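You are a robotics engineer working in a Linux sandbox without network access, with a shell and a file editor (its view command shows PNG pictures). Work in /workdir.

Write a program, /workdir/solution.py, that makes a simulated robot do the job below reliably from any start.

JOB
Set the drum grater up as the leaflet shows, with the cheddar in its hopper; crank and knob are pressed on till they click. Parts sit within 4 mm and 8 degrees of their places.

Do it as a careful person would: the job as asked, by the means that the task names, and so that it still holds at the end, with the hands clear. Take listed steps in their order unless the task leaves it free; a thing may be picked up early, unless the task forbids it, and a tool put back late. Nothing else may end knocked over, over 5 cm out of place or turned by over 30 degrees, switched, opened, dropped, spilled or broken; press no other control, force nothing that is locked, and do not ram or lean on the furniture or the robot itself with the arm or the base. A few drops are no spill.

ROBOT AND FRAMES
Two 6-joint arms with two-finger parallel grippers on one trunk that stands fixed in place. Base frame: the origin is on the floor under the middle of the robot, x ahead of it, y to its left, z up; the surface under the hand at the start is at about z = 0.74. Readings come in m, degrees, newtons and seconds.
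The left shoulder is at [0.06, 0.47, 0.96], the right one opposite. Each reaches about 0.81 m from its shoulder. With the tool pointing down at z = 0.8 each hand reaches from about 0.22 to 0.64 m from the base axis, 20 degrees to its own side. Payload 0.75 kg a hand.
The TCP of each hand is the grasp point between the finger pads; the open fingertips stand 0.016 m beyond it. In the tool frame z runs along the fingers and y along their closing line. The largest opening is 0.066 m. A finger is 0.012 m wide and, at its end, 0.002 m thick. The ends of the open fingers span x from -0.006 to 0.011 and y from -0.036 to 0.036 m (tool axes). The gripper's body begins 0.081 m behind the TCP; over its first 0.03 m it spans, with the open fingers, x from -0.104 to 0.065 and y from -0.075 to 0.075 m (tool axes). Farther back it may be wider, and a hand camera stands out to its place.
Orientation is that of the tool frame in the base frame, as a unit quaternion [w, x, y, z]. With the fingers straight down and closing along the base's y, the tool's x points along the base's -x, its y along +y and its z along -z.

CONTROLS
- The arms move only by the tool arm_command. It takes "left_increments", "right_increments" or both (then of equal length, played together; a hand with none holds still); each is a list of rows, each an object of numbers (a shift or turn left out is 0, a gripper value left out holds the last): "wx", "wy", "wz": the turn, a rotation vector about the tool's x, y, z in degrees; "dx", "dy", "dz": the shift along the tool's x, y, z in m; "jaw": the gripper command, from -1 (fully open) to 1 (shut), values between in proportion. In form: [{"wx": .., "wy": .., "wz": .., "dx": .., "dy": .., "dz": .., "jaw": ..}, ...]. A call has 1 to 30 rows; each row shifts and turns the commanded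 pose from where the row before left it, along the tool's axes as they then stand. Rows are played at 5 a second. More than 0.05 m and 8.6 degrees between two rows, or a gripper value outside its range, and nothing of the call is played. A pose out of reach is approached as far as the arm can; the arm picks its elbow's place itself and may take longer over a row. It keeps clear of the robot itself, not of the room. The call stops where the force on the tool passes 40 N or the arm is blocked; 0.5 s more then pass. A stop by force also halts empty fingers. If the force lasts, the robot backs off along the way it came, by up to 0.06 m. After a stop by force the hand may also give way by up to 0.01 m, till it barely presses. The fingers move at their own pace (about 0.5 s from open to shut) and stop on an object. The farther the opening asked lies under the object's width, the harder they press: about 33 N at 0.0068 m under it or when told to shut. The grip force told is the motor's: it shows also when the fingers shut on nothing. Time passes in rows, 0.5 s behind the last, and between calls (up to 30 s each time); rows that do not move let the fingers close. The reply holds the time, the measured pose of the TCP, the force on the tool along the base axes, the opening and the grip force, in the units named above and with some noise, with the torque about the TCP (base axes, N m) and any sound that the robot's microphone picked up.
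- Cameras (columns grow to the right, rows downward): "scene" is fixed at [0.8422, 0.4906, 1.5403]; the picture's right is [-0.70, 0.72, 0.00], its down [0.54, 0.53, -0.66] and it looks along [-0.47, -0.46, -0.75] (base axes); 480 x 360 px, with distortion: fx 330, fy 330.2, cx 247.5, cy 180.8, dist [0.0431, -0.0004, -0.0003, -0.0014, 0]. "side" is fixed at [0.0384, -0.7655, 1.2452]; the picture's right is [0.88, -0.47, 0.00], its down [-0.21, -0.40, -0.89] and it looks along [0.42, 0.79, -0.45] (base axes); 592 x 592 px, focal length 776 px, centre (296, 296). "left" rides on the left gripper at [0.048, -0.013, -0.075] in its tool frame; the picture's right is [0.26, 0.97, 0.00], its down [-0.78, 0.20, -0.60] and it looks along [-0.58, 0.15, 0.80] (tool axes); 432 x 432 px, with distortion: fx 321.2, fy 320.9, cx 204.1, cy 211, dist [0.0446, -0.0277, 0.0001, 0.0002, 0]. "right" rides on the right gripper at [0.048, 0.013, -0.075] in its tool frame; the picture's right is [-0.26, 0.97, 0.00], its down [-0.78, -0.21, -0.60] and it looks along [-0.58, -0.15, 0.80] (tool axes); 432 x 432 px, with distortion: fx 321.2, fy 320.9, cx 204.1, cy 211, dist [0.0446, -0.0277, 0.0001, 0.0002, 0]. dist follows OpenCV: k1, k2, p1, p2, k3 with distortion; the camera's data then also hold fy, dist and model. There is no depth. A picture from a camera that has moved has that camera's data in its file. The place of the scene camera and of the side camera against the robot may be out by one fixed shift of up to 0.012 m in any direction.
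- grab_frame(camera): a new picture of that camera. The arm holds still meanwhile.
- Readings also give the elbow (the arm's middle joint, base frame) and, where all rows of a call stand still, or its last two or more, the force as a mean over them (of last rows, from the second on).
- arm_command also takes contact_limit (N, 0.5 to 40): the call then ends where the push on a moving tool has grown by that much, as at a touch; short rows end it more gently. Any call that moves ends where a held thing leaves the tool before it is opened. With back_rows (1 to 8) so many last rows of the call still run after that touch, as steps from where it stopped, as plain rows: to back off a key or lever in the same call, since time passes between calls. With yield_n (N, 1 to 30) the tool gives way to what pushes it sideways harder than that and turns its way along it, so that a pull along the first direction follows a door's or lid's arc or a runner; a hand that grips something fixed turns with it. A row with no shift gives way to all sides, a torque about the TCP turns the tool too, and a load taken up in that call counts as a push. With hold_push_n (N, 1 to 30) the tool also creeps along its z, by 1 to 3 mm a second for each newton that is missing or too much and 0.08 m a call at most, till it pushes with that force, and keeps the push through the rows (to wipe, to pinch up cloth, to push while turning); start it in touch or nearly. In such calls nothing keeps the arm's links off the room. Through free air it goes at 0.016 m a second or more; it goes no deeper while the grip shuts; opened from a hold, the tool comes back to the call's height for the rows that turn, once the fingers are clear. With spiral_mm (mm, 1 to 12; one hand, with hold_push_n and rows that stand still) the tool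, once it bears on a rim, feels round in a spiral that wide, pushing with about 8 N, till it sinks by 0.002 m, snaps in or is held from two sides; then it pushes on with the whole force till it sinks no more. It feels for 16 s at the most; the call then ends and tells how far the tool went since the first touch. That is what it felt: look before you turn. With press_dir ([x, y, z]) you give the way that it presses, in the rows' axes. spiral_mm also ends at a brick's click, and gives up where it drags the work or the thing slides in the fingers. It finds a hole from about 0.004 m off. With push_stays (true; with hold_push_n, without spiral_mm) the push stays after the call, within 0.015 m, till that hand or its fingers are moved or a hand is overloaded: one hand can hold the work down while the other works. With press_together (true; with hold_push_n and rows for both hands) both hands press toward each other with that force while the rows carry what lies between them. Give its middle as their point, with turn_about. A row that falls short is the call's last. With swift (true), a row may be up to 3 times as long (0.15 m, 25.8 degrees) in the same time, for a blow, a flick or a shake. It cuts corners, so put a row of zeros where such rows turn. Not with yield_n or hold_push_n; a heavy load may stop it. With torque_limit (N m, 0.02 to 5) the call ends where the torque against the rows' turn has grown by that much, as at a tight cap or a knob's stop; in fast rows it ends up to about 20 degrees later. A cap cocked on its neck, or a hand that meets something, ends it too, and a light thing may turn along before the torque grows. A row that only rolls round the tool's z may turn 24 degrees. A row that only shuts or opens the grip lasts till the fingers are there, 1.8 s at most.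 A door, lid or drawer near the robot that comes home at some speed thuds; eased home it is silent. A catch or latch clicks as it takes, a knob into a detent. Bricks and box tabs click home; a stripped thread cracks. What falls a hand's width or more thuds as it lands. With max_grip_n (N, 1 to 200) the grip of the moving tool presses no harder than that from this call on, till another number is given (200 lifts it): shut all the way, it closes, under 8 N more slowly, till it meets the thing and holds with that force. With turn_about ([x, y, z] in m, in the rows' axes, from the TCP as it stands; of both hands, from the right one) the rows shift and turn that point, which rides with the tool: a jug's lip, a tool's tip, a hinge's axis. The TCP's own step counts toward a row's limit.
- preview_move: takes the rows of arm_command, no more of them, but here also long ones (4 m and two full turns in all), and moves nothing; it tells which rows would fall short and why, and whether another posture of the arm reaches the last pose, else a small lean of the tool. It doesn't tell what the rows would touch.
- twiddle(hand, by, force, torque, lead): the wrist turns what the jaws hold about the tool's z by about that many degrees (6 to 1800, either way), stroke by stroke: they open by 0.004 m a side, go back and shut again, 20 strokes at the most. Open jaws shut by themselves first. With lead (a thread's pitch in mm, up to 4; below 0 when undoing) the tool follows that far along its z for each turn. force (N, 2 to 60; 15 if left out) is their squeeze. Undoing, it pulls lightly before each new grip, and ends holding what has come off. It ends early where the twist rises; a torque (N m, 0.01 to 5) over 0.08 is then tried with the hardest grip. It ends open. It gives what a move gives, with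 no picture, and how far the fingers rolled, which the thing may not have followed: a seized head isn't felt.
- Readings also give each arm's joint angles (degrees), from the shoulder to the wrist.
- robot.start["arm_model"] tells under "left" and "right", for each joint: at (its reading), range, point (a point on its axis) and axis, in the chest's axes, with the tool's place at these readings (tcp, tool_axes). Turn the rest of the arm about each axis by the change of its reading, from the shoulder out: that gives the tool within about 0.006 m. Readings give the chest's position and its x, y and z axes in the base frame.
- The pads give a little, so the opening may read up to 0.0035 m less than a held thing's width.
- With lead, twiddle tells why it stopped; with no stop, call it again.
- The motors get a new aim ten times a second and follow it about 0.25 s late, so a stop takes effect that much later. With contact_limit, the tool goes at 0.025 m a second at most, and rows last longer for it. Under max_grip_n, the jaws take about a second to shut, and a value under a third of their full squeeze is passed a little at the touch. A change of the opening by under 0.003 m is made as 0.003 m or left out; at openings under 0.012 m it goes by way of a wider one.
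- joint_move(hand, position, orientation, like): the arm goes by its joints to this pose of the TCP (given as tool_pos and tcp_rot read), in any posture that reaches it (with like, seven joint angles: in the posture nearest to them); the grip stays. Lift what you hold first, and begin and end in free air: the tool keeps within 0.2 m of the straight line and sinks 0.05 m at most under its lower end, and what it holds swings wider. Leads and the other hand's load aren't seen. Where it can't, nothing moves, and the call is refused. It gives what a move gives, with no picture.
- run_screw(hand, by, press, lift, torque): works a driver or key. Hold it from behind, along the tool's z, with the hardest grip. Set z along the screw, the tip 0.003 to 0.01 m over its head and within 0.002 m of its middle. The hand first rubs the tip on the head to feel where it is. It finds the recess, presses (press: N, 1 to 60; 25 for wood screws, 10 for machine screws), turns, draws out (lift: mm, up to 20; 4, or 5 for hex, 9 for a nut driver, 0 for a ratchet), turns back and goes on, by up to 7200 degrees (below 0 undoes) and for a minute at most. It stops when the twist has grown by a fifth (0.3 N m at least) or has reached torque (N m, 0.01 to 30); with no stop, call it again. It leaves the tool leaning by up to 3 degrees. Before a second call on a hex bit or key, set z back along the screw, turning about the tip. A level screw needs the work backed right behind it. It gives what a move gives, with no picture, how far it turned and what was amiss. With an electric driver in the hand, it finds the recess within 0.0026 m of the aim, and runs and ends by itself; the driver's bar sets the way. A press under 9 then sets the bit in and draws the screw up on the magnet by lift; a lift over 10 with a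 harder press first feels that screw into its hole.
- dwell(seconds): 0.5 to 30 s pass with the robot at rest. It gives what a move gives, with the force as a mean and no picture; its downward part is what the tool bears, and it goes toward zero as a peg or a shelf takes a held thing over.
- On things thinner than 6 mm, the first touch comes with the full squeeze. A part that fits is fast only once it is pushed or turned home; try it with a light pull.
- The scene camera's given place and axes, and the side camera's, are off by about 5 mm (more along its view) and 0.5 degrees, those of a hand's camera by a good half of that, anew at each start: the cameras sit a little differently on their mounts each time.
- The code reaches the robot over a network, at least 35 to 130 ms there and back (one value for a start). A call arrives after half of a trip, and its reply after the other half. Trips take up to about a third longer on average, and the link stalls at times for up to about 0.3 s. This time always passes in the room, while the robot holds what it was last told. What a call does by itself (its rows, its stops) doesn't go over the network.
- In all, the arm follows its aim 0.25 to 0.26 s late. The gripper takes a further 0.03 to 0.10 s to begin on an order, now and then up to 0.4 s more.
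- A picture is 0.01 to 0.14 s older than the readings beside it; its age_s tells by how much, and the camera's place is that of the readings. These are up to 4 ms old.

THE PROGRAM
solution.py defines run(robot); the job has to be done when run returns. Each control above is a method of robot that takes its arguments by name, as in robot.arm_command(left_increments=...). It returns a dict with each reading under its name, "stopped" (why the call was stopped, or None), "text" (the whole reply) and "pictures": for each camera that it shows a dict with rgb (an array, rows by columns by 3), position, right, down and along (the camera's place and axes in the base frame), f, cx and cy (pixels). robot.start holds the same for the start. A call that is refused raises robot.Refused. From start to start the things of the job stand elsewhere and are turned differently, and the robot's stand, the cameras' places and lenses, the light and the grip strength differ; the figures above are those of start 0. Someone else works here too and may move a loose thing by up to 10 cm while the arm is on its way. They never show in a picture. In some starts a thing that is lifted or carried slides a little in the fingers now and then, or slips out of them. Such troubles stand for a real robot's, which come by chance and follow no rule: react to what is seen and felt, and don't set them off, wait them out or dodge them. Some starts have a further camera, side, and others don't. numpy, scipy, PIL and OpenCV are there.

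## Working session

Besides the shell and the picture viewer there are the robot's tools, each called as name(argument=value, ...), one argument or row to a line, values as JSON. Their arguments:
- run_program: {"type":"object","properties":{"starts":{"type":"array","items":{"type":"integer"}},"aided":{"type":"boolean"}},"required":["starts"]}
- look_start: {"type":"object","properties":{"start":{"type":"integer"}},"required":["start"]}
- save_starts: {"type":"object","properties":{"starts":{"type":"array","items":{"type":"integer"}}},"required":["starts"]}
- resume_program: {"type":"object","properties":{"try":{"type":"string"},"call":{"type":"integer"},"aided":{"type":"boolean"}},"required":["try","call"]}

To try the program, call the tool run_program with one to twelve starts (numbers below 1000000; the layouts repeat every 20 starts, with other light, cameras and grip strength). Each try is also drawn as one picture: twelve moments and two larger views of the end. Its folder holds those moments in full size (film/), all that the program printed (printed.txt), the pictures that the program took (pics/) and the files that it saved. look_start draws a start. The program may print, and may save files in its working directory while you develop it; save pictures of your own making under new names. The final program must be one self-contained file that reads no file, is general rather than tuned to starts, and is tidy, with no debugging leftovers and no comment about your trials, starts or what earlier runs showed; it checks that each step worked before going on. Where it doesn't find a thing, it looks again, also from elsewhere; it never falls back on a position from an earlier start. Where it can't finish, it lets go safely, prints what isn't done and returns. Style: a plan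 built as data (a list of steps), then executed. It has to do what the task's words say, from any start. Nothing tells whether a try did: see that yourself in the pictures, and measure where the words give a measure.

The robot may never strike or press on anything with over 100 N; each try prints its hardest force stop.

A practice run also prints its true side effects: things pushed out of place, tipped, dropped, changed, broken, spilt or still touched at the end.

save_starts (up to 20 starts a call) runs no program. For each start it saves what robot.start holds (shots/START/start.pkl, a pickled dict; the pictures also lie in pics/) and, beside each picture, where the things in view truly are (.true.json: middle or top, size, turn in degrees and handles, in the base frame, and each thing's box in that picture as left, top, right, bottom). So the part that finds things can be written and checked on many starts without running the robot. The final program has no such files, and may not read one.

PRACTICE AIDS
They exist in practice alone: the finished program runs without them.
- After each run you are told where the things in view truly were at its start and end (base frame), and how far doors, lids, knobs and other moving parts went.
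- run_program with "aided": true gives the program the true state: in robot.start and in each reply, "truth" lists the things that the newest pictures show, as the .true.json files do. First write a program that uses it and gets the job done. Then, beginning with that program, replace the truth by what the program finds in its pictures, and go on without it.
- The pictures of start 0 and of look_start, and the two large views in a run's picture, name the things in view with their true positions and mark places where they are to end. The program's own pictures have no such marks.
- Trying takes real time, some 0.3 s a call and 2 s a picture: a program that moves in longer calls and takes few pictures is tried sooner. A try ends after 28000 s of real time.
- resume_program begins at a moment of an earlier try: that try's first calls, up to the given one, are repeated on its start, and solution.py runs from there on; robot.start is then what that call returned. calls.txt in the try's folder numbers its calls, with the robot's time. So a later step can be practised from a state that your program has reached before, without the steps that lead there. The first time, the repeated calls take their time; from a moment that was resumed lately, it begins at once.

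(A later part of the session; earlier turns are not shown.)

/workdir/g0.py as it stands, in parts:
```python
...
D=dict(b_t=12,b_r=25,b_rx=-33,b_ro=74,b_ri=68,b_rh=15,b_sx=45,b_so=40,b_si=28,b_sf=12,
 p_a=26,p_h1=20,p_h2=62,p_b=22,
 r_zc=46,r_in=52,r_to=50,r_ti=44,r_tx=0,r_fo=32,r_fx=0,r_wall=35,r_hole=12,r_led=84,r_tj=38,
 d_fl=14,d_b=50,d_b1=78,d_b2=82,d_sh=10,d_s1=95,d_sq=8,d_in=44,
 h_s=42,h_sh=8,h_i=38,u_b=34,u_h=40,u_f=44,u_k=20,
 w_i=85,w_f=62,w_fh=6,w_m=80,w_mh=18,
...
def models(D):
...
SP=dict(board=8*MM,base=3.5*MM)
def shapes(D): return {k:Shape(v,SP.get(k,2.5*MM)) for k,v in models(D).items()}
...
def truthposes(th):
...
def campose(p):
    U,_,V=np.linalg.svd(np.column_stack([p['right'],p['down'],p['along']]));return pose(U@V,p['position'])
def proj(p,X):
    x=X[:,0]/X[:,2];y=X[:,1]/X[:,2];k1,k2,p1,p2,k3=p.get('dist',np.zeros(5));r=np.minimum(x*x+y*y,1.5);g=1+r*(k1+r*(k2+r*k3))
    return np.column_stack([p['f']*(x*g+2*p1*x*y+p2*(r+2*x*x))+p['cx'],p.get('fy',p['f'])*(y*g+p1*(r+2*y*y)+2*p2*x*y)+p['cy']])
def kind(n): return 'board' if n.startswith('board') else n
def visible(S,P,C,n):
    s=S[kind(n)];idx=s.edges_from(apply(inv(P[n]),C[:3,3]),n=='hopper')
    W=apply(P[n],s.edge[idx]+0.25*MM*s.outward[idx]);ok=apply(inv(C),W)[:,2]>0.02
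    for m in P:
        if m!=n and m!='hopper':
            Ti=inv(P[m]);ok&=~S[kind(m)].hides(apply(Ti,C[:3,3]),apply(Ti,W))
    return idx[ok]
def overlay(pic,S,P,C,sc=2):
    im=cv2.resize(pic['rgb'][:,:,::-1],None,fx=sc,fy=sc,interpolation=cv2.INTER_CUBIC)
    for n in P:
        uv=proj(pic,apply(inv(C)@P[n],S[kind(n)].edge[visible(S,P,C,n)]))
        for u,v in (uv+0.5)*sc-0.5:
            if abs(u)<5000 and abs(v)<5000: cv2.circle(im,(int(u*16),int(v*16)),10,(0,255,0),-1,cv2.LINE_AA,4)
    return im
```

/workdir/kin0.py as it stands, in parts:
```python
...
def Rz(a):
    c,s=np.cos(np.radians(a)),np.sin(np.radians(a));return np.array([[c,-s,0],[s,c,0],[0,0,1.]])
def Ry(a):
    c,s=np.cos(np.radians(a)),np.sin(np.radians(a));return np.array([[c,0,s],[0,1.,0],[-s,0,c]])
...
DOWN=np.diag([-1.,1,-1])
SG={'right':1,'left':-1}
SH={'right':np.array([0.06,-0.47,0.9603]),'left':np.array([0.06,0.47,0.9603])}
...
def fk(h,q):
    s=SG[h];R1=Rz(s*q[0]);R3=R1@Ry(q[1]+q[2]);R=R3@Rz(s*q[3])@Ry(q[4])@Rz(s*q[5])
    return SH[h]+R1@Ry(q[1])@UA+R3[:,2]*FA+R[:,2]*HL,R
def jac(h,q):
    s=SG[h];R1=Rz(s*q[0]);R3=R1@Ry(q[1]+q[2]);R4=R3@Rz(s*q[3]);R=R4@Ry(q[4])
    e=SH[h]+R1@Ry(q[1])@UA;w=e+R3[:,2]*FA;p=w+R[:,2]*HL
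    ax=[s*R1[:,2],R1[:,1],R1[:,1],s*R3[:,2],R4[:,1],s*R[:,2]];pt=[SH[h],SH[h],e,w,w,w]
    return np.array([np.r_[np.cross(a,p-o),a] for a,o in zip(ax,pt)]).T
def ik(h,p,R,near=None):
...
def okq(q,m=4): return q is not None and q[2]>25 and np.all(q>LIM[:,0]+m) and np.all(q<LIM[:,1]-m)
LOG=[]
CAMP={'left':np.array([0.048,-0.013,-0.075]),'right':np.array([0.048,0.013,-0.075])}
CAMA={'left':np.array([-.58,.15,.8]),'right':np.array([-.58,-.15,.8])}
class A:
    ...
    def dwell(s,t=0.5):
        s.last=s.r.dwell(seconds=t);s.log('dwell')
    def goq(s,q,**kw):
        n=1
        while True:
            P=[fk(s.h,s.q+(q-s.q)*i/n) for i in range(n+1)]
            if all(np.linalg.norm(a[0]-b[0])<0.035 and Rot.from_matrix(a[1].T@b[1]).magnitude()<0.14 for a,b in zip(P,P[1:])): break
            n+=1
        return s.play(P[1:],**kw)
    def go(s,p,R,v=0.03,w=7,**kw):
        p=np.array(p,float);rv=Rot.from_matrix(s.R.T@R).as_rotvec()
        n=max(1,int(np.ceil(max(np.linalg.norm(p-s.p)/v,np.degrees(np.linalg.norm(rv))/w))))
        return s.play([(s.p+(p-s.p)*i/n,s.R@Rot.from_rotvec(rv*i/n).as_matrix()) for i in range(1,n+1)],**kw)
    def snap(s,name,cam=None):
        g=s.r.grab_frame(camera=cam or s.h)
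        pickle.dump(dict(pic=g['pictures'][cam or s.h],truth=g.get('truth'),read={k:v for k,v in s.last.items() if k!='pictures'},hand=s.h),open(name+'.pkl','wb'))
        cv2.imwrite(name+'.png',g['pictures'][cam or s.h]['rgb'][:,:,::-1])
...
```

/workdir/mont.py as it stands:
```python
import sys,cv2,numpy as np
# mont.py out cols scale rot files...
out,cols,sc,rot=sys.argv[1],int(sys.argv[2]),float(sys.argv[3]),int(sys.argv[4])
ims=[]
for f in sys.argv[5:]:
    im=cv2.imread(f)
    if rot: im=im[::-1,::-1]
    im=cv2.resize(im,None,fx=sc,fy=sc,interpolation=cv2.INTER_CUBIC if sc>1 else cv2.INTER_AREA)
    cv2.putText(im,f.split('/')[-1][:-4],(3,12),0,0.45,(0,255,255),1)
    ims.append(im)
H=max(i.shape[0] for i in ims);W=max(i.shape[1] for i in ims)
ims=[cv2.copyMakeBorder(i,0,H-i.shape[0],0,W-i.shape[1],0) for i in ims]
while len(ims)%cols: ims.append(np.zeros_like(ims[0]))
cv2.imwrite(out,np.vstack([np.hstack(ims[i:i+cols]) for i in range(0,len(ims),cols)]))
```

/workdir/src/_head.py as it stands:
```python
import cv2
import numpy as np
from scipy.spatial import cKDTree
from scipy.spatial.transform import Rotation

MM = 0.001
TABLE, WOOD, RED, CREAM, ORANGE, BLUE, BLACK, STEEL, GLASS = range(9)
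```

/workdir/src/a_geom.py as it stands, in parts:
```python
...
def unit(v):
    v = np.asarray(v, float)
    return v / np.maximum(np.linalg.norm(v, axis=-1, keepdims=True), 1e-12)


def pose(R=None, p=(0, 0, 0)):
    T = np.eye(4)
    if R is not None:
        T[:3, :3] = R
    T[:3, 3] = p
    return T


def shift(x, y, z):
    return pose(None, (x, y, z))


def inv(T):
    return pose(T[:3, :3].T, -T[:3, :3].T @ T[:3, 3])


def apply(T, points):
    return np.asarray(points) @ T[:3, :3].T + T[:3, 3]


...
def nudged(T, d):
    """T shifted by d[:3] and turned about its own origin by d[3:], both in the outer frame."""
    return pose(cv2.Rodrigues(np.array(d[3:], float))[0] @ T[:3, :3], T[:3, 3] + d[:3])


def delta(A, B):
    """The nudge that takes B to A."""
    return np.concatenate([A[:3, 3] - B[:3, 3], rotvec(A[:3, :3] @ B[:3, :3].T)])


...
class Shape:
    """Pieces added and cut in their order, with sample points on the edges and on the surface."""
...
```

View /workdir/v/a.png

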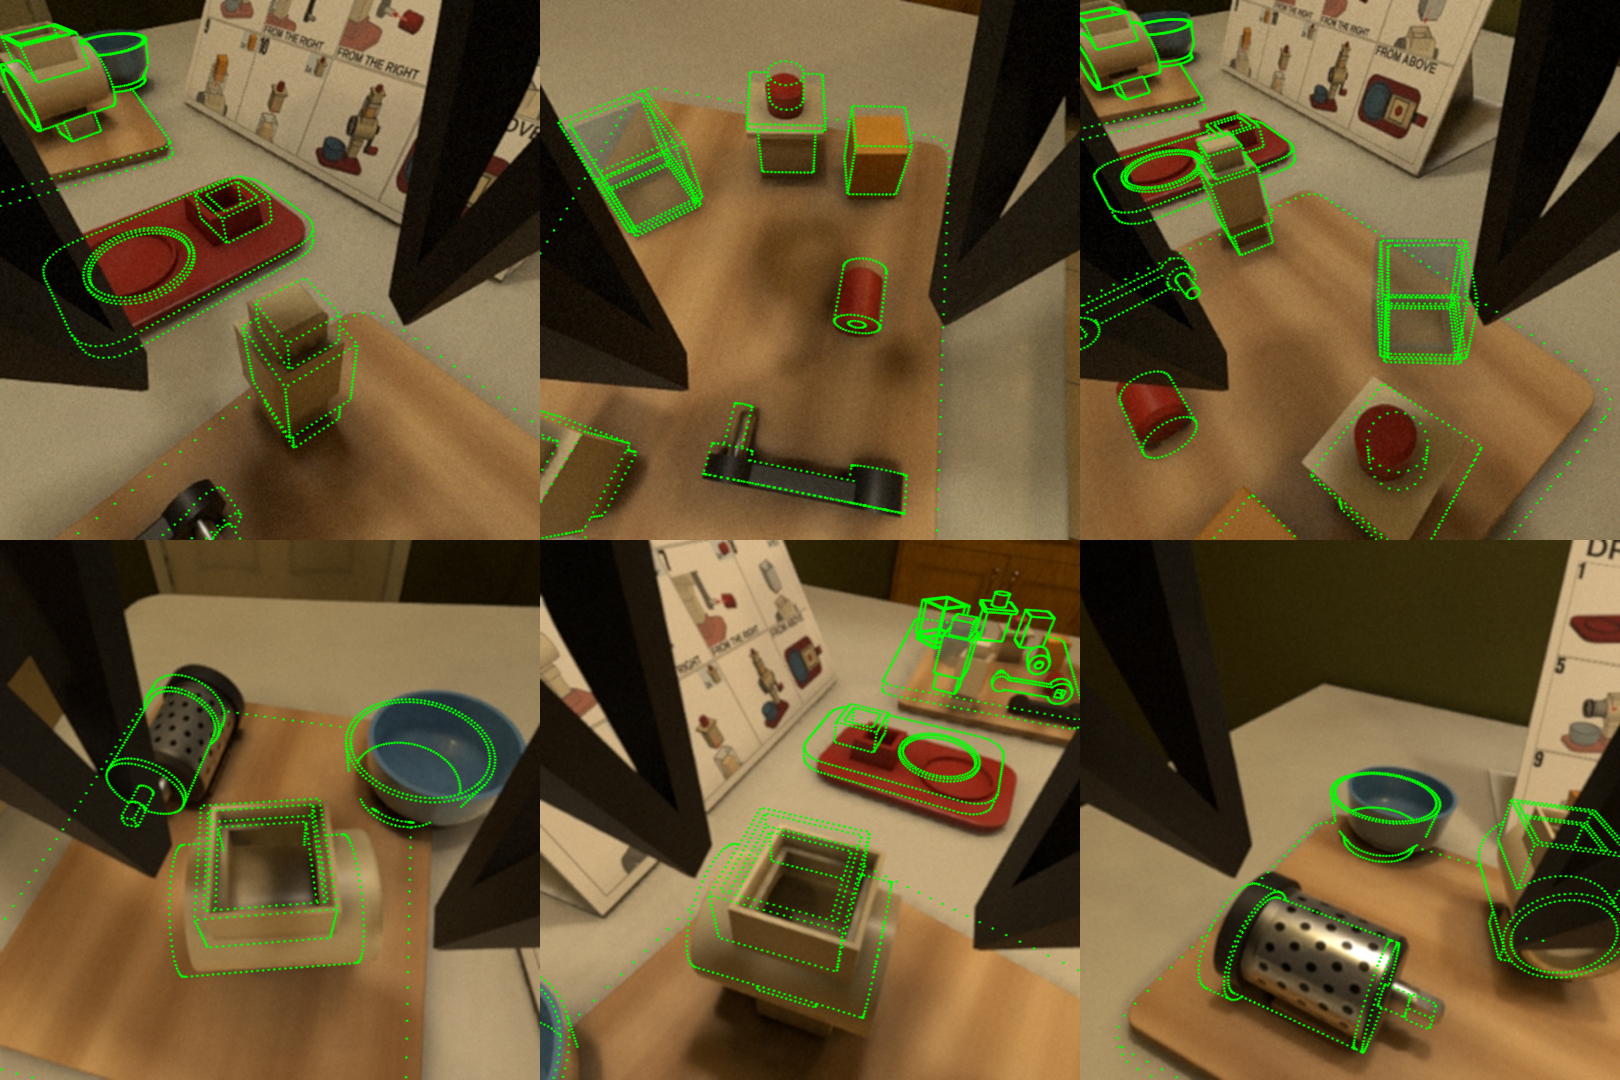

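```bash
cd /workdir; cat > g1.py <<'E'
from g0 import *
import scipy.sparse as sp
def prep(pic,mask=None):
    im=cv2.GaussianBlur(pic['rgb'].astype(np.float32),(0,0),0.7)
    wb=np.array([1,0.87,0.62],np.float32)**0.6
    im=im/wb
    lev=cv2.GaussianBlur(im.mean(2),(0,0),5)+25
    M=np.array([[1/3,1/3,1/3],[1,-1,0],[.5,.5,-1]],np.float32)*np.array([[1],[1.2],[1.0]],np.float32)
    f=im@M.T
    pic['gx']=cv2.Scharr(f,-1,1,0)/32;pic['gy']=cv2.Scharr(f,-1,0,1)/32;pic['lev']=lev
    pic['mask']=np.zeros(lev.shape,bool) if mask is None else mask
def samp(img,uv): 
    uv=uv.astype(np.float32);return cv2.remap(img,uv[...,0],uv[...,1],cv2.INTER_CUBIC,borderMode=cv2.BORDER_CONSTANT)
def omaps(pic,sig):
    out=[];H,W=pic['lev'].shape
    for k in range(12):
        a=k*np.pi/12;c,s=np.cos(a),np.sin(a)
        y,x=np.mgrid[-5:6,-5:6];K=np.exp(-(x*c+y*s)**2/0.6-(-x*s+y*c)**2/14).astype(np.float32);K/=K.sum()
        g=cv2.filter2D(pic['gx']*np.float32(c)+pic['gy']*np.float32(s),-1,K)
        out.append(np.sqrt((g*g).sum(2))/pic['lev'])
    out=np.array(out);mx=out.max(0);res=[]
    for k in range(12):
        a=k*np.pi/12;c,s=np.cos(a),np.sin(a);m=out[k]
        sh=lambda d:cv2.warpAffine(m,np.float32([[1,0,d*c],[0,1,d*s]]),(W,H))
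        e=np.where((m>=sh(1))&(m>=sh(-1))&(m>0.85*mx),m*m/(m*m+0.015**2),0).astype(np.float32)
        r=e.copy()
        for d in range(1,int(2*sig)+1):
            e=cv2.dilate(e,cv2.getStructuringElement(cv2.MORPH_CROSS if d%2 else cv2.MORPH_RECT,(3,3)));r=np.maximum(r,e*np.exp(-d*d/2/sig**2))
        res.append(r)
    return np.array(res)
def inview(pic,uv,m=3):
    H,W=pic['lev'].shape
    ok=(uv[:,0]>m)&(uv[:,1]>m)&(uv[:,0]<W-1-m)&(uv[:,1]<H-1-m)
    i=np.round(uv[ok]).astype(int);ok[ok]=~pic['mask'][i[:,1],i[:,0]];return ok
def gather(pic,S,P,C,n):
    s=S[kind(n)];idx=visible(S,P,C,n);T=inv(C)@P[n]
    X=apply(T,s.edge[idx]);uv=proj(pic,X);t=proj(pic,X+s.along[idx]@T[:3,:3].T*s.spacing)-uv
    ln=np.linalg.norm(t,axis=1);ok=inview(pic,uv)&(ln>0.3)
    t=unit(t);return idx[ok],X[ok],uv[ok],np.c_[-t[:,1],t[:,0]][ok],ln[ok]
def peaks(pic,uv,nr,line,R,K=4):
    s=np.arange(-R-1,R+2);Q=uv[:,None]+nr[:,None]*s[:,None]
    g=samp(pic['gx'],Q)*nr[:,None,:1]+samp(pic['gy'],Q)*nr[:,None,1:]
    link=((line[1:]==line[:-1])&(np.linalg.norm(np.diff(uv,axis=0),axis=1)<20))[:,None,None]*0.7
    h=g.copy();h[1:]+=link*g[:-1];h[:-1]+=link*g[1:];w=np.ones((len(g),1,1));w[1:]+=link;w[:-1]+=link
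    m=np.linalg.norm(h/w,axis=2);c=m[:,1:-1];l=m[:,:-2];r=m[:,2:]
    pos=s[1:-1]+0.5*(r-l)/np.maximum(2*c-l-r,1e-6)
    c2=(c/np.maximum(samp(pic['lev'],Q)[:,1:-1],20))**2
    wt=np.where((c>l)&(c>=r),c2/(c2+0.015**2),0)
    o=np.argsort(-wt,1)[:,:K];return np.clip(np.take_along_axis(pos,o,1),-99,99),np.take_along_axis(wt,o,1)
def dpx(pic,X,nr):
    return pic['f']/X[:,2:]*np.c_[nr,-(nr*X[:,:2]).sum(1)/X[:,2]]
def coarse(pic,S,P,C,sr=3.0,st=0.004):
    M=omaps(pic,4);Xs=[];B=[];W=[]
    for n in P:
        idx,X,uv,nr,ln=gather(pic,S,P,C,n);Xs.append(X);B.append(np.round(np.arctan2(nr[:,1],nr[:,0])/np.pi*12).astype(int)%12);W.append(ln)
    X=np.vstack(Xs);B=np.concatenate(B);W=np.concatenate(W);rng=np.random.default_rng(0)
    i=rng.choice(len(X),400,p=W/W.sum());X=X[i];B=B[i]
    uv=proj(pic,X);J=np.array([(proj(pic,apply(inv(nudged(np.eye(4),e*1e-3)),X))-uv)/1e-3 for e in np.eye(6)])
    sd=np.r_[[st]*3,[np.radians(sr)]*3];d=rng.normal(size=(6000,6))*sd
    for it in range(6):
        q=np.clip(np.round(uv+np.tensordot(d,J,1)),0,np.array(M.shape[:0:-1])-1).astype(int)
        sc=M[B,q[...,1],q[...,0]].mean(1)-0.002*((d/sd)**2).sum(1);o=np.argsort(-sc)[:30];best=d[o[0]]
        d=np.vstack([d[o],np.repeat(d[o],60,0)+rng.normal(size=(1800,6))*sd*np.r_[2,2,2,1,1,1]*0.3*0.65**it])
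    return C@nudged(np.eye(4),best),sc.max()
def edgepts(pieces,src):
    a=np.vstack([np.vstack([p.low,p.high,p.low]) for p in pieces]);b=np.vstack([np.vstack([np.roll(p.low,-1,0),np.roll(p.high,-1,0),p.high]) for p in pieces])
    return a[src[0]]+(b-a)[src[0]]*src[1][:,None]
def bundle(views,Ps,P0s,D,D0,models,sigs,dsd=3,verbose=True):
    keys=list(D);objs=[(s,n) for s in Ps for n in Ps[s]];nv=len(views);N=6*nv+6*len(objs)+len(keys)
    for sig in sigs:
        S={k:Shape(v,SP.get(k,2.5*MM)) for k,v in models(D).items()};dE={k:[] for k in S}
        for j,k in enumerate(keys):
            m=models({**D,k:D[k]+0.01})
            for n in S:
                d=(edgepts(m[n],S[n].src)-S[n].edge)/0.01
                if np.abs(d).max()>1e-9:dE[n].append((j,d))
        blocks=[]
        for vi,v in enumerate(views):
            P=Ps[v['s']];C=v['C'];pic=v['pic']
            for n in P:
                idx,X,uv,nr,ln=gather(pic,S,P,C,n)
                if len(idx)<5: continue
                pos,wt=peaks(pic,uv,nr,S[kind(n)].line[idx],int(2.5*sig+2))
                g=dpx(pic,X,nr)@C[:3,:3].T;Wp=apply(C,X);oi=objs.index((v['s'],n));gl=g@P[n][:3,:3]
                J=np.column_stack([-g,-np.cross(Wp-C[:3,3],g),g,np.cross(Wp-apply(P[n],S[kind(n)].middle),g)]+[(gl*d[idx]).sum(1) for j,d in dE[kind(n)]])
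                cols=np.r_[6*vi+np.arange(6),6*nv+6*oi+np.arange(6),[N-len(keys)+j for j,d in dE[kind(n)]]].astype(int)
                blocks.append((J,cols,pos,wt,np.minimum(ln,10)/15,n,vi))
        pr=np.zeros(N);r0=np.zeros(N)
        for vi,v in enumerate(views): pr[6*vi:6*vi+6]=1/np.r_[[0.01]*3,[0.06]*3]**2;r0[6*vi:6*vi+6]=delta(v['C0'],v['C'])
        for oi,(s,n) in enumerate(objs):
            m=shift(*S[kind(n)].middle);sl=slice(6*nv+6*oi,6*nv+6*oi+6)
            pr[sl]=1/np.r_[0.0003,0.0003,0.0002 if n in('drum','crank','knob') else 0.00003,[0.006 if n in('drum','crank','knob') else 0.0003]*2,0.005]**2;r0[sl]=delta(P0s[s][n]@m,Ps[s][n]@m)
        pr[N-len(keys):]=1/dsd**2;r0[N-len(keys):]=[D0[k]-D[k] for k in keys]
        x=np.zeros(N)
        for it in range(8):
            H=np.diag(pr);b=pr*r0;st={};sv={}
            for J,cols,pos,wt,w0,n,vi in blocks:
                e=wt*np.exp(-(pos-(J@x[cols])[:,None])**2/2/sig**2);tot=e.sum(1)+0.08
                w=w0*e.sum(1)/tot/sig**2;H[np.ix_(cols,cols)]+=J.T@(J*w[:,None]);b[cols]+=J.T@(w0*(e*pos).sum(1)/tot/sig**2)
                st.setdefault(n,[]).append((np.sum(e.max(1)*w0),w0.sum()));sv.setdefault(vi,[]).append(st[n][-1])
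            x=np.linalg.solve(H,b)
        for vi,v in enumerate(views): v['C']=nudged(v['C'],x[6*vi:6*vi+6]);a=np.sum(sv.get(vi,[(0,1)]),0);v['sc']=a[0]/a[1];v['H']=H[6*vi:6*vi+6,6*vi:6*vi+6]
        for oi,(s,n) in enumerate(objs): m=shift(*S[kind(n)].middle);Ps[s][n]=nudged(Ps[s][n]@m,x[6*nv+6*oi:][:6])@inv(m)
        for j,k in enumerate(keys): D[k]+=x[N-len(keys)+j]
        if verbose: print(sig,{n:round(float(np.sum(a,0)[0]/np.sum(a,0)[1]),2) for n,a in st.items()})
    sd=np.sqrt(np.diag(np.linalg.inv(H)))[N-len(keys):]
    if verbose: print(', '.join(f'{k}={D[k]:.2f}({s:.2f})' for k,s in zip(keys,sd)))
    return S
E
cat > t4.py <<'E'
from g1 import *
S=shapes(D);P0=truthposes(json.load(open('shots/0/pics/000_scene.true.json'))['things'])
views=[]
for f in sorted(glob.glob('runs/003_start0/*.pkl')):
    if 'log' in f or 'leaf' in f: continue
    d=pickle.load(open(f,'rb'));d['name']=f.split('/')[-1][:-4];d['s']=0;views.append(d)
for h in('left','right'):
    m=np.percentile([cv2.GaussianBlur(v['pic']['rgb'][:,:,0],(0,0),1) for v in views if v['hand']==h],85,axis=0)<85
    m=cv2.dilate(m.astype(np.uint8),np.ones((9,9)))>0
    for v in views:
        if v['hand']==h: prep(v['pic'],m)
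for v in views:
    v['C0']=campose(v['pic']);v['C'],sc=coarse(v['pic'],S,P0,v['C0']);print(v['name'],round(sc,2),end=' ')
Ps={0:dict(P0)};D0=dict(D)
S=bundle(views,Ps,{0:P0},D,D0,models,[3,3,2,2,1.5,1.5,1,1])
pickle.dump((views,Ps,D),open('b0.pkl','wb'))
for v in views: d=delta(v['C'],v['C0']);R=v['C0'][:3,:3];print(v['name'],round(v['sc'],2),d[:3]*1000,np.degrees(d[3:]),d[:3]@R*1000,np.degrees(d[3:]@R))
ims=[overlay(v['pic'],S,Ps[0],v['C'],1.25)[::-1,::-1] for v in views if v['name'] in ['post2','crank0','hop2','barrel2','barrel3','drum2']]
cv2.imwrite('v/a.png',np.vstack([np.hstack(ims[:3]),np.hstack(ims[3:])]))
E
time python3 t4.py
```

```text
barrel0 0.84 barrel1 0.85 barrel2 0.82 barrel3 0.84 barrel4 0.82 base2 0.87 bowl0 0.88 bowl1 0.87 bowl2 0.79 bowl3 0.8 bowl4 0.83 crank0 0.86 crank1 0.84 crank2 0.91 crank3 0.89 drum0 0.9 drum1 0.86 drum2 0.85 drum3 0.88 drum4 0.88 hop0 0.84 hop1 0.88 hop2 0.87 hop3 0.86 post0 0.84 post1 0.88 post2 0.88 post3 0.9 3 {'barrel': 0.84, 'drum': 0.89, 'bowl': 0.85, 'boardL': 0.96, 'base': 0.92, 'post': 0.89, 'hopper': 0.75, 'cheddar': 0.92, 'pusher': 0.93, 'crank': 0.89, 'knob': 0.87, 'boardR': 0.95}
3 {'barrel': 0.86, 'drum': 0.89, 'bowl': 0.85, 'boardL': 0.96, 'base': 0.92, 'post': 0.89, 'hopper': 0.75, 'cheddar': 0.92, 'pusher': 0.93, 'crank': 0.92, 'knob': 0.87, 'boardR': 0.94}
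2 {'barrel': 0.81, 'drum': 0.84, 'bowl': 0.86, 'boardL': 0.95, 'base': 0.91, 'post': 0.87, 'hopper': 0.66, 'cheddar': 0.89, 'pusher': 0.9, 'crank': 0.88, 'knob': 0.81, 'boardR': 0.95}
2 {'barrel': 0.84, 'drum': 0.84, 'bowl': 0.86, 'boardL': 0.95, 'base': 0.85, 'post': 0.87, 'hopper': 0.69, 'cheddar': 0.89, 'pusher': 0.91, 'crank': 0.89, 'knob': 0.81, 'boardR': 0.95}
1.5 {'barrel': 0.82, 'drum': 0.78, 'bowl': 0.82, 'boardL': 0.93, 'base': 0.81, 'post': 0.85, 'hopper': 0.66, 'cheddar': 0.85, 'pusher': 0.9, 'crank': 0.84, 'knob': 0.75, 'boardR': 0.94}
1.5 {'barrel': 0.82, 'drum': 0.78, 'bowl': 0.82, 'boardL': 0.93, 'base': 0.85, 'post': 0.85, 'hopper': 0.65, 'cheddar': 0.84, 'pusher': 0.89, 'crank': 0.83, 'knob': 0.75, 'boardR': 0.94}
1 {'barrel': 0.74, 'drum': 0.68, 'bowl': 0.74, 'boardL': 0.9, 'base': 0.78, 'post': 0.79, 'hopper': 0.51, 'cheddar': 0.75, 'pusher': 0.75, 'crank': 0.75, 'knob': 0.63, 'boardR': 0.91}
1 {'barrel': 0.74, 'drum': 0.68, 'bowl': 0.74, 'boardL': 0.89, 'base': 0.81, 'post': 0.79, 'hopper': 0.52, 'cheddar': 0.75, 'pusher': 0.66, 'crank': 0.76, 'knob': 0.63, 'boardR': 0.92}
b_t=10.95(0.11), b_r=25.78(0.43), b_rx=-37.44(0.17), b_ro=65.64(0.18), b_ri=65.20(0.18), b_rh=15.92(0.14), b_sx=40.16(0.19), b_so=41.21(0.22), b_si=29.04(0.35), b_sf=9.34(0.96), p_a=25.27(0.23), p_h1=22.38(0.30), p_h2=63.02(0.17), p_b=22.08(0.10), r_zc=49.82(0.10), r_in=55.88(0.26), r_to=48.16(0.07), r_ti=43.23(0.09), r_tx=-3.61(0.07), r_fo=33.47(0.29), r_fx=-1.20(0.22), r_wall=33.17(0.52), r_hole=13.16(0.73), r_led=81.22(0.17), r_tj=43.16(0.66), d_fl=13.68(0.12), d_b=49.52(0.13), d_b1=76.97(0.15), d_b2=81.50(0.14), d_sh=11.53(0.35), d_s1=93.69(0.20), d_sq=7.82(0.23), d_in=42.46(1.10), h_s=44.30(0.12), h_sh=9.17(0.16), h_i=36.20(0.10), u_b=32.61(0.14), u_h=44.76(0.17), u_f=44.83(0.46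), u_k=21.61(0.16), w_i=84.81(0.10), w_f=59.07(0.66), w_fh=1.48(0.45), w_m=85.45(0.12), w_mh=18.43(0.16), c_hh=15.62(0.17), c_bd=23.54(0.27), c_bh=8.97(0.19), c_aw=16.71(0.41), c_a0=-0.04(0.14), c_a1=8.87(0.15), c_pd=1.91(0.22), c_sq=8.82(0.66), c_b0=-0.71(0.20), k_h=10.48(0.74), o_r=11.73(0.31)
barrel0 0.75 [-0.4   6.36  0.61] [-2.1   1.43  2.43] [-0.11  5.51  3.25] [ 1.98  2.72 -1.03]
barrel1 0.77 [ 2.2   6.13 -0.55] [-1.89  0.79  1.84] [5.38 3.33 1.67] [ 1.41 -1.43 -1.88]
barrel2 0.74 [1.98 4.38 0.82] [-1.79  1.19  2.71] [3.69 2.5  1.99] [ 1.31  1.76 -2.68]
barrel3 0.75 [ 1.57 -1.08 -0.76] [-2.13  0.26  2.77] [1.02 0.59 1.68] [-1.97  1.19 -2.64]
barrel4 0.77 [-2.61  1.28 -3.43] [-2.78  0.81  2.27] [-2.64 -0.59  3.58] [-2.19  2.78 -1.02]
base2 0.73 [-2.34 -1.7   3.01] [-0.74 -1.35 -0.45] [ 1.05  0.25 -4.04] [-0.19 -1.38 -0.79]
bowl0 0.79 [ 0.93  8.28 -0.74] [-2.44  1.33  2.23] [-1.59  6.2   5.39] [ 2.34  2.53 -0.92]
bowl1 0.78 [ 2.31  6.52 -4.5 ] [-1.49  0.68  1.33] [5.28 3.02 5.57] [ 1.14 -1.13 -1.35]
bowl2 0.8 [4.68 3.3  0.34] [-1.61  0.56  3.2 ] [2.05 3.18 4.3 ] [ 0.57  2.1  -2.9 ]
bowl3 0.73 [ 1.81 -0.56 -2.5 ] [-2.3  -0.42  2.64] [ 1.53 -0.92  2.58] [-2.4   1.46 -2.14]
bowl4 0.76 [-3.47  1.61 -4.18] [-2.9   0.12  2.24] [-3.46 -0.56  4.46] [-1.69  3.17 -0.7 ]
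crank0 0.68 [-3.42  1.21  3.78] [-0.74 -0.81  0.17] [-3.18 -0.19 -4.15] [-0.94  0.57  0.17]
crank1 0.69 [-1.81 -1.43  3.29] [-1.06 -0.79  0.1 ] [-2.2  -0.98 -3.21] [-1.02 -0.85 -0.09]
crank2 0.81 [-0.35 -3.69  4.67] [-0.84 -0.7   0.19] [-1.62  1.14 -5.62] [ 0.29 -0.62 -0.88]
crank3 0.84 [4.   0.73 6.3 ] [-0.8  -0.67  0.42] [-3.94  1.79 -6.13] [ 1.03  0.16 -0.44]
drum0 0.74 [-0.59  6.36  0.83] [-2.21  1.15  2.9 ] [0.13 5.63 3.13] [ 2.17  2.76 -1.52]
drum1 0.79 [ 1.34  4.59 -0.84] [-1.77  0.34  2.33] [4.06 2.12 1.61] [ 0.98 -1.35 -2.43]
drum2 0.7 [0.95 3.95 0.44] [-1.92  1.05  2.66] [3.54 1.65 1.2 ] [ 1.17  1.63 -2.79]
drum3 0.72 [ 1.55 -1.95 -0.55] [-2.05 -0.2   2.91] [0.63 1.26 2.13] [-2.08  1.62 -2.4 ]
drum4 0.73 [-4.24  1.46 -2.45] [-2.83  0.19  2.77] [-3.72  0.98  3.36] [-1.68  3.38 -1.21]
hop0 0.63 [-3.09  1.81  3.34] [-1.09 -0.54 -0.05] [-2.61 -0.82 -4.06] [-1.19  0.16  0.18]
hop1 0.64 [-0.96 -0.7   3.41] [-1.36 -0.41 -0.04] [-1.33 -0.32 -3.35] [-0.71 -1.24 -0.04]
hop2 0.72 [ 0.39 -3.39  4.18] [-1.07 -0.3   0.18] [-2.02  1.27 -4.83] [ 0.72 -0.49 -0.71]
hop3 0.65 [3.57 0.57 5.01] [-0.84 -0.55  0.23] [-3.42  1.27 -4.98] [ 1.    0.16 -0.22]
post0 0.69 [-2.95  2.35  3.84] [-0.67 -0.89 -0.12] [-2.44 -0.96 -4.7 ] [-0.87  0.51  0.48]
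post1 0.78 [-2.01  0.12  3.38] [-0.92 -1.03 -0.58] [-0.78 -1.51 -3.55] [-1.12 -0.76  0.63]
post2 0.8 [ 0.26 -2.66  4.1 ] [-0.9  -0.71  0.07] [-1.53  1.53 -4.4 ] [ 0.34 -0.74 -0.82]
post3 0.81 [2.82 1.12 4.92] [-0.69 -1.01  0.2 ] [-3.08  1.95 -4.49] [ 1.14 -0.25 -0.43]
real	0m22.950s
user	0m37.223s
sys	0m1.980s
```

View /workdir/v/a.png

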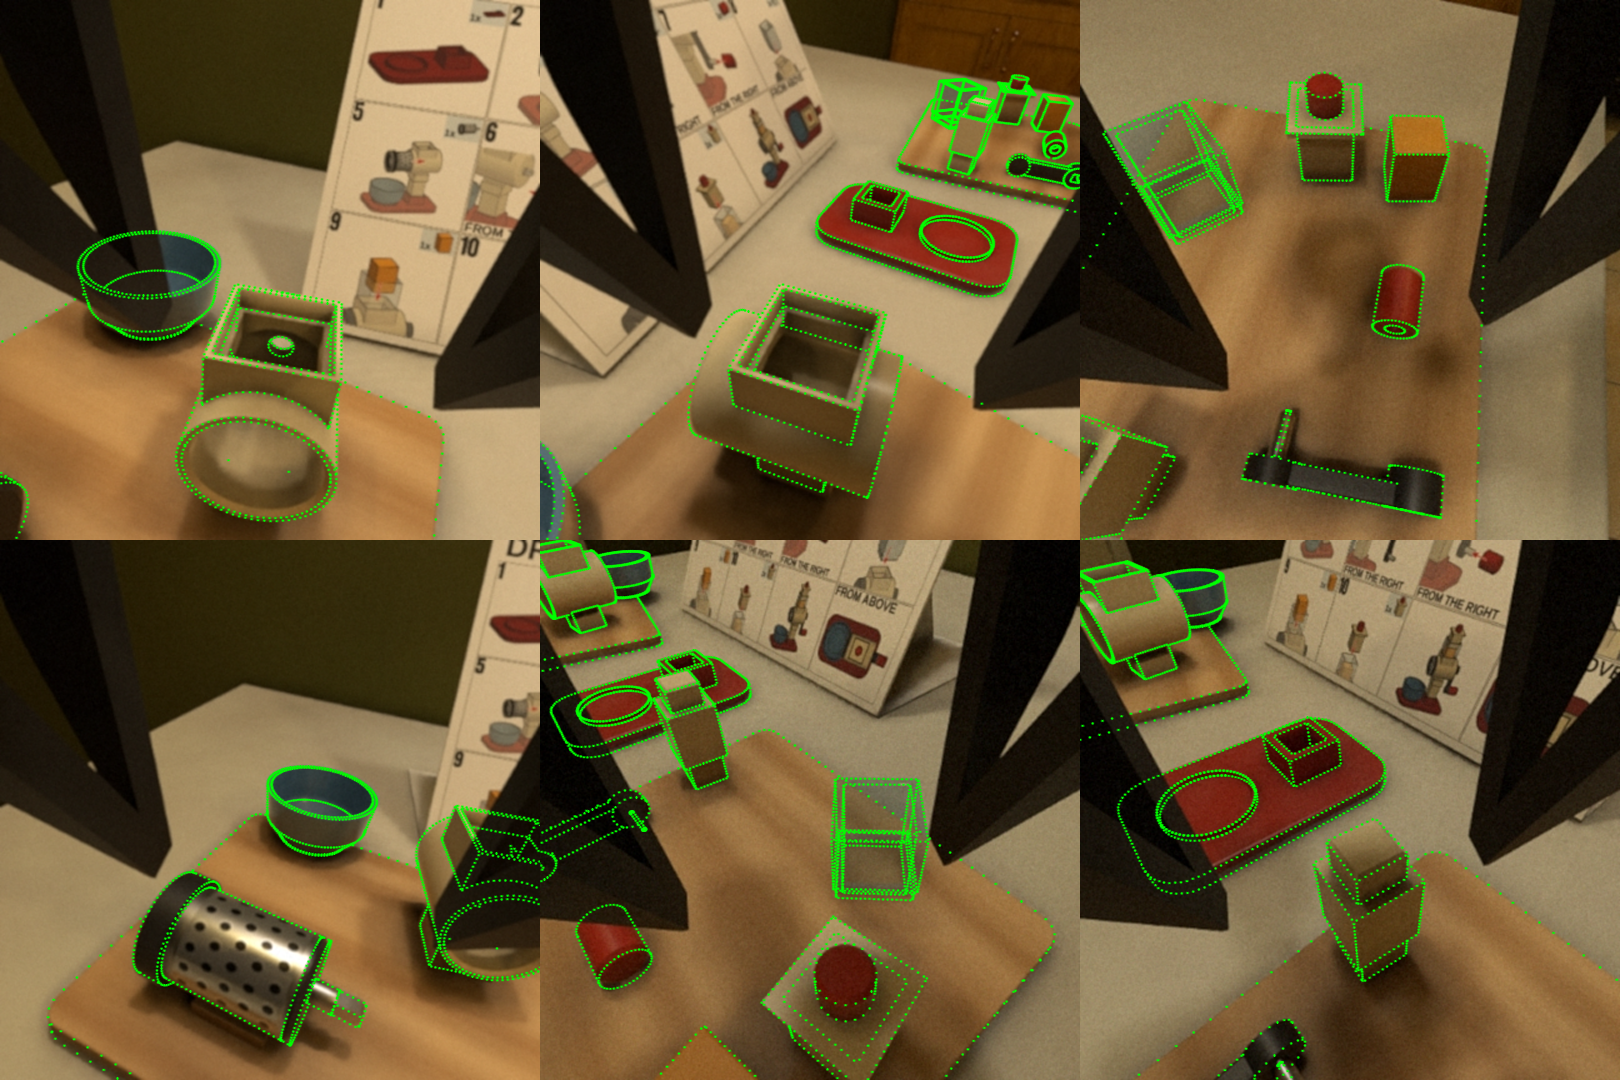

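```bash
cd /workdir; cat > t5.py <<'E'
from g1 import *
import kin0,sys
from scipy.optimize import least_squares
views,Ps,D=pickle.load(open(sys.argv[1],'rb'))[:3]
for s in Ps:
 for h in('left','right'):
  V=[v for v in views if v['hand']==h and v['s']==s and v['sc']>0.55]
  if len(V)<5: continue
  Q=[np.array(v['read'][h+'_joint angles'])[[0,1,3,4,5,6]] for v in V]
  F=lambda q:pose(*kin0.fk(h,q)[::-1])
  Ms=[inv(F(q))@v['C0'] for q,v in zip(Q,V)]
  def tor(q):
      J=kin0.jac(h,q);T=F(q);w=T[:3,3]-T[:3,2]*0.2
      def t(p): return np.array([(J[:3,j]+np.cross(J[3:,j],p-T[:3,3]))@[0,0,-1] for j in range(6)])
      return t(w+T[:3,2]*0.08)*8+t(w)*8*np.r_[0,1,0.6,0,0,0]
  for mode in(0,1,2):
    def res(x,raw=False):
        r=[]
        for q,v,M in zip(Q,V,Ms):
            C=F(q+x[:6]+x[12:18]*tor(q)*(mode>0))@nudged(M,x[6:12]*np.r_[[1e-3]*3,[np.pi/180]*3])
            if mode>1: B=shift(*kin0.SH[h]);C=nudged(B,x[18:24]*np.r_[[1e-3]*3,[np.pi/180]*3])@inv(B)@C
            d=delta(v['C'],C)
            W=np.linalg.inv(np.linalg.cholesky(np.linalg.inv(v['H'])*2+np.diag(np.r_[[3e-4]*3,[1e-3]*3]**2)))
            r.append(d*np.r_[[1e3]*3,[57.3]*3] if raw else W@d)
        return np.array(r) if raw else np.r_[np.ravel(r),x/3]
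    o=least_squares(res,np.zeros(24));print(s,h,len(V),mode,round(o.cost),'rms',res(o.x,True).std(0),'\n   off',o.x[:6],'mount',o.x[6:12],'sag',o.x[12:18],'base',o.x[18:])
E
python3 t5.py b0.pkl
cat kin0.py > solution.py; cat >> solution.py <<'E'
def run(robot):
    T={t['name']:t for t in robot.start['truth']}
    ar={'left':A(robot,'left'),'right':A(robot,'right')}
    for h,a in ar.items(): a.goq(ik(h,np.array([0.3,-SG[h]*0.4,1.02]),DOWN))
    rng=np.random.default_rng(1)
    G=np.array([[x,y,z] for x in(-.104,-0.05,0,.065) for y in np.linspace(-.075,.075,7) for z in(-.081,-0.11)]+[[x,y,z] for x in (-.02,.02) for y in(-.04,.04) for z in(.016,-0.01,-.03,-.06)])
    def free(p,R):
        W=G@R.T+p
        if W[:,2].min()<0.768: return False
        if (W[:,0]-(W[:,2]-0.74)*0.57>T['grater leaflet']['centre'][0]-0.125).any(): return False
        for n,t in T.items():
            if n in('prep board','grater leaflet'): continue
            d=W-t['centre']
            if ((np.hypot(d[:,0],d[:,1])<np.hypot(*sorted(t['size'] if t['tilt'] else t['size'][:2])[-2:])/2+0.018)&(W[:,2]<t['foot_top_z'][1]+0.02)).any(): return False
        return True
    for h,names in(('right',['grater base','grater post','grater crank','grater knob','grater pusher','grater hopper','cheddar block']),('left',['grater base','grater barrel','grating drum','small blue bowl'])):
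        a=ar[h]
        for n in names:
            c=np.array(T[n]['centre']);cands=[]
            for k in range(1500):
                yaw=rng.uniform(-180,180);pit=rng.uniform(-50,35);d=rng.uniform(0.08,0.17)+(0.03 if h=='left' else 0)
                R=Rz(yaw)@Ry(pit)@DOWN
                p=c-R@(Ry(rng.uniform(5,18))@CAMA[h]*d+CAMP[h]);q=ik(h,p,R)
                if okq(q) and okq(ik(h,p+[0,0,0.09],R)) and q[4]>20 and free(p,R): cands.append((d+pit*0.001,p,R,(c-p-R@CAMP[h])/d))
            cands.sort(key=lambda c:c[0]);sel=[]
            for cd in cands:
                if all(cd[3]@s[3]<0.8 for s in sel): sel.append(cd)
            for i,(d,p,R,_) in enumerate(sel[:4]):
                q=ik(h,p+[0,0,0.09],R)
                if not all(free(*fk(h,a.q+(q-a.q)*t)) for t in np.linspace(0,1,20)): continue
                a.goq(q);a.go(p,R);a.dwell();a.snap(n.split()[-1]+h[0]+str(i));a.go(p+[0,0,0.09],R)
        a.goq(ik(h,np.array([0.3,-SG[h]*0.4,1.02]),DOWN))
    for h,a in ar.items():
        a.goq(ik(h,np.array([0.45,-SG[h]*0.3,0.95]),Rz(SG[h]*40)@Ry(20)@DOWN))
        for j in(-1,-.5,0,.5,1,-1):
            a.go(a.p,a.R,jaw=j);a.dwell();a.snap(f'finger{h[0]}{j}');print(j,a.last[h+'_finger_gap'],a.last[h+'_grasp_force'],end=' ')
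        a.goq(ik(h,np.array([0.3,-SG[h]*0.4,1.02]),DOWN))
    pickle.dump(LOG,open('log.pkl','wb'))
E
```

```text
0 left 15 0 160 rms [0.89 0.93 1.44 0.23 0.21 0.13] 
   off [-0.99 -0.35  0.46  2.46 -0.4   0.36] mount [-2.53  3.09  1.88 -0.38 -0.12 -0.06] sag [0. 0. 0. 0. 0. 0.] base [0. 0. 0. 0. 0. 0.]
0 left 15 1 68 rms [0.92 0.91 0.68 0.22 0.2  0.13] 
   off [-1.04 -1.13  0.47  2.53 -0.56 -0.36] mount [-2.72  2.59  1.46 -0.35 -0.1  -0.68] sag [ 0.    0.11  0.05  0.31 -0.72  0.  ] base [0. 0. 0. 0. 0. 0.]
0 left 15 2 32 rms [0.71 0.72 0.57 0.18 0.17 0.13] 
   off [-0.4  -0.19 -0.03  2.34 -0.58 -0.64] mount [-3.14  1.95  2.75 -0.43 -0.06 -1.28] sag [-0.    0.02  0.03 -0.26 -0.06 -0.  ] base [-1.87  2.53  2.7  -0.16  0.28  0.4 ]
0 right 13 0 37 rms [0.68 0.37 0.52 0.16 0.19 0.1 ] 
   off [ 0.44 -0.05  0.14 -1.28 -0.38 -0.45] mount [ 2.43 -0.42 -4.59 -0.07  0.15  1.4 ] sag [0. 0. 0. 0. 0. 0.] base [0. 0. 0. 0. 0. 0.]
0 right 13 1 34 rms [0.67 0.37 0.54 0.15 0.19 0.1 ] 
   off [ 0.44 -0.19  0.7  -1.32 -0.31 -0.36] mount [ 2.41 -0.52 -4.53 -0.06  0.12  1.32] sag [ 0.    0.02 -0.18 -0.69  0.11  0.  ] base [0. 0. 0. 0. 0. 0.]
0 right 13 2 23 rms [0.67 0.33 0.45 0.11 0.15 0.09] 
   off [ 0.19  0.85  0.25 -1.18 -0.82 -0.24] mount [ 2.51 -0.72 -2.83 -0.05  0.13  1.04] sag [-0.   -0.04 -0.01  0.1   0.23 -0.  ] base [-0.47 -0.07  5.11  0.05 -0.2   0.19]
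```

run_program(
  starts=[9,15],
  aided=true,
)

```text
start 9: the program ran to its end; ended at 405 s after 263 calls; force stops 0; side effects: none; picture: runs/004_start9/film.png
truly, at the start (base frame, m): grater base middle [0.462, -0.04, 0.757], turned -92.0 degrees; grater post middle [0.432, -0.202, 0.791], turned -82.0 degrees; grater barrel middle [0.483, 0.23, 0.798], turned 82.0 degrees; grating drum middle [0.356, 0.272, 0.779], turned 89.0 degrees; grater hopper middle [0.495, -0.325, 0.778], turned -19.0 degrees; cheddar block middle [0.395, -0.352, 0.773], turned -22.0 degrees; grater pusher middle [0.454, -0.403, 0.782], turned -92.0 degrees; small blue bowl middle [0.358, 0.14, 0.775], turned 74.0 degrees; grater crank middle [0.341, -0.217, 0.764], turned -2.0 degrees; grater knob middle [0.325, -0.298, 0.764], turned -2.0 degrees; prep board middle [0.391, -0.309, 0.746], turned -92.0 degrees; prep board middle [0.414, 0.224, 0.75], turned -91.0 degrees; grater leaflet middle [0.666, -0.033, 0.873], turned -86.0 degrees
truly, at the end (base frame, m): grater base middle [0.462, -0.04, 0.757], turned -92.0 degrees; grater post middle [0.432, -0.202, 0.791], turned -82.0 degrees; grater barrel middle [0.483, 0.23, 0.798], turned 82.0 degrees; grating drum middle [0.356, 0.272, 0.779], turned 89.0 degrees; grater hopper middle [0.495, -0.325, 0.778], turned -19.0 degrees; cheddar block middle [0.395, -0.352, 0.773], turned -22.0 degrees; grater pusher middle [0.454, -0.403, 0.782], turned -92.0 degrees; small blue bowl middle [0.358, 0.14, 0.775], turned 74.0 degrees; grater crank middle [0.341, -0.217, 0.764], turned -2.0 degrees; grater knob middle [0.325, -0.298, 0.764], turned -2.0 degrees; prep board middle [0.391, -0.309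, 0.746], turned -92.0 degrees; prep board middle [0.414, 0.224, 0.75], turned -91.0 degrees
-1 0.066 0.0 -0.5 0.05 0.0 0 0.033 0.0 0.5 0.017 0.1 1 0.0 25.5 -1 0.066 0.0 -1 0.066 0.1 -0.5 0.05 0.1 0 0.033 0.0 0.5 0.017 0.0 1 0.0 25.9 -1 0.066 0.0

start 15: the program ran to its end; ended at 372 s after 241 calls; force stops 0; side effects: none; picture: runs/004_start15/film.png
truly, at the start (base frame, m): grater base middle [0.492, 0.047, 0.757], turned -74.0 degrees; grater post middle [0.433, -0.193, 0.791], turned -165.0 degrees; grater barrel middle [0.38, 0.258, 0.798], turned 102.0 degrees; grating drum middle [0.394, 0.38, 0.779], turned 82.0 degrees; grater hopper middle [0.523, -0.297, 0.778], turned 165.0 degrees; cheddar block middle [0.428, -0.26, 0.773], turned -178.0 degrees; grater pusher middle [0.448, -0.321, 0.782], turned 93.0 degrees; small blue bowl middle [0.567, 0.441, 0.775], turned 171.0 degrees; grater crank middle [0.371, -0.145, 0.764], turned 5.0 degrees; grater knob middle [0.365, -0.227, 0.764], turned 5.0 degrees; prep board middle [0.432, -0.23, 0.746], turned -85.0 degrees; prep board middle [0.445, 0.325, 0.75], turned -98.0 degrees; grater leaflet middle [0.725, 0.108, 0.873], turned -87.0 degrees
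truly, at the end (base frame, m): grater base middle [0.492, 0.047, 0.757], turned -74.0 degrees; grater post middle [0.433, -0.193, 0.791], turned -165.0 degrees; grater barrel middle [0.38, 0.258, 0.798], turned 102.0 degrees; grating drum middle [0.394, 0.38, 0.779], turned 82.0 degrees; grater hopper middle [0.523, -0.297, 0.778], turned 165.0 degrees; cheddar block middle [0.428, -0.26, 0.773], turned -178.0 degrees; grater pusher middle [0.448, -0.321, 0.782], turned 93.0 degrees; small blue bowl middle [0.567, 0.441, 0.775], turned 171.0 degrees; grater crank middle [0.371, -0.145, 0.764], turned 5.0 degrees; grater knob middle [0.365, -0.227, 0.764], turned 5.0 degrees; prep board middle [0.445, 0.325, 0.75], turned -98.0 degrees; prep board middle [0.432, -0.23, 0.746], turned -85.0 degrees
-1 0.066 0.0 -0.5 0.0499 0.1 0 0.0329 0.1 0.5 0.017 0.0 1 0.0 25.2 -1 0.066 0.0 -1 0.066 0.0 -0.5 0.0499 0.1 0 0.0329 0.0 0.5 0.017 0.1 1 0.0 25.8 -1 0.066 0.0
```

```bash
cd /workdir; ls runs; ls runs/00[45]*/*.png | xargs -n1 basename | tr '\n' ' '
```

```text
002_start0
003_start0
004_start15
004_start9
barrell0.png barrell1.png barrell3.png basel0.png basel1.png basel2.png baser0.png baser1.png blockr0.png blockr1.png bowll0.png bowll1.png bowll2.png bowll3.png crankr0.png crankr1.png crankr2.png crankr3.png druml0.png druml1.png druml2.png druml3.png film.png fingerl-0.5.png fingerl-1.png fingerl0.5.png fingerl0.png fingerl1.png fingerr-0.5.png fingerr-1.png fingerr0.5.png fingerr0.png fingerr1.png hopperr0.png hopperr1.png hopperr2.png hopperr3.png knobr0.png knobr1.png knobr2.png knobr3.png postr0.png postr1.png postr2.png postr3.png pusherr0.png pusherr1.png pusherr2.png pusherr3.png barrell0.png barrell1.png barrell2.png barrell3.png basel0.png basel1.png basel2.png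 baser0.png baser1.png baser2.png blockr0.png blockr1.png blockr2.png blockr3.png bowll0.png bowll1.png bowll2.png bowll3.png crankr0.png crankr1.png crankr2.png crankr3.png druml0.png druml1.png druml2.png druml3.png film.png fingerl-0.5.png fingerl-1.png fingerl0.5.png fingerl0.png fingerl1.png fingerr-0.5.png fingerr-1.png fingerr0.5.png fingerr0.png fingerr1.png hopperr0.png hopperr1.png hopperr2.png hopperr3.png knobr0.png knobr1.png knobr2.png knobr3.png postr0.png postr1.png postr2.png postr3.png pusherr0.png pusherr1.png pusherr2.png pusherr3.png 
```

```bash
cd /workdir; P=runs/004_start9; python3 mont.py v/b.png 4 1.1 1 $P/postr[01].png $P/crankr[0123].png $P/knobr[01].png $P/hopperr[01].png $P/pusherr[01].png $P/baser[01].png $P/basel0.png $P/blockr0.png;  python3 mont.py v/c.png 4 1.1 1 $P/barrell?.png $P/druml?.png 
```

```text
(no output)
```

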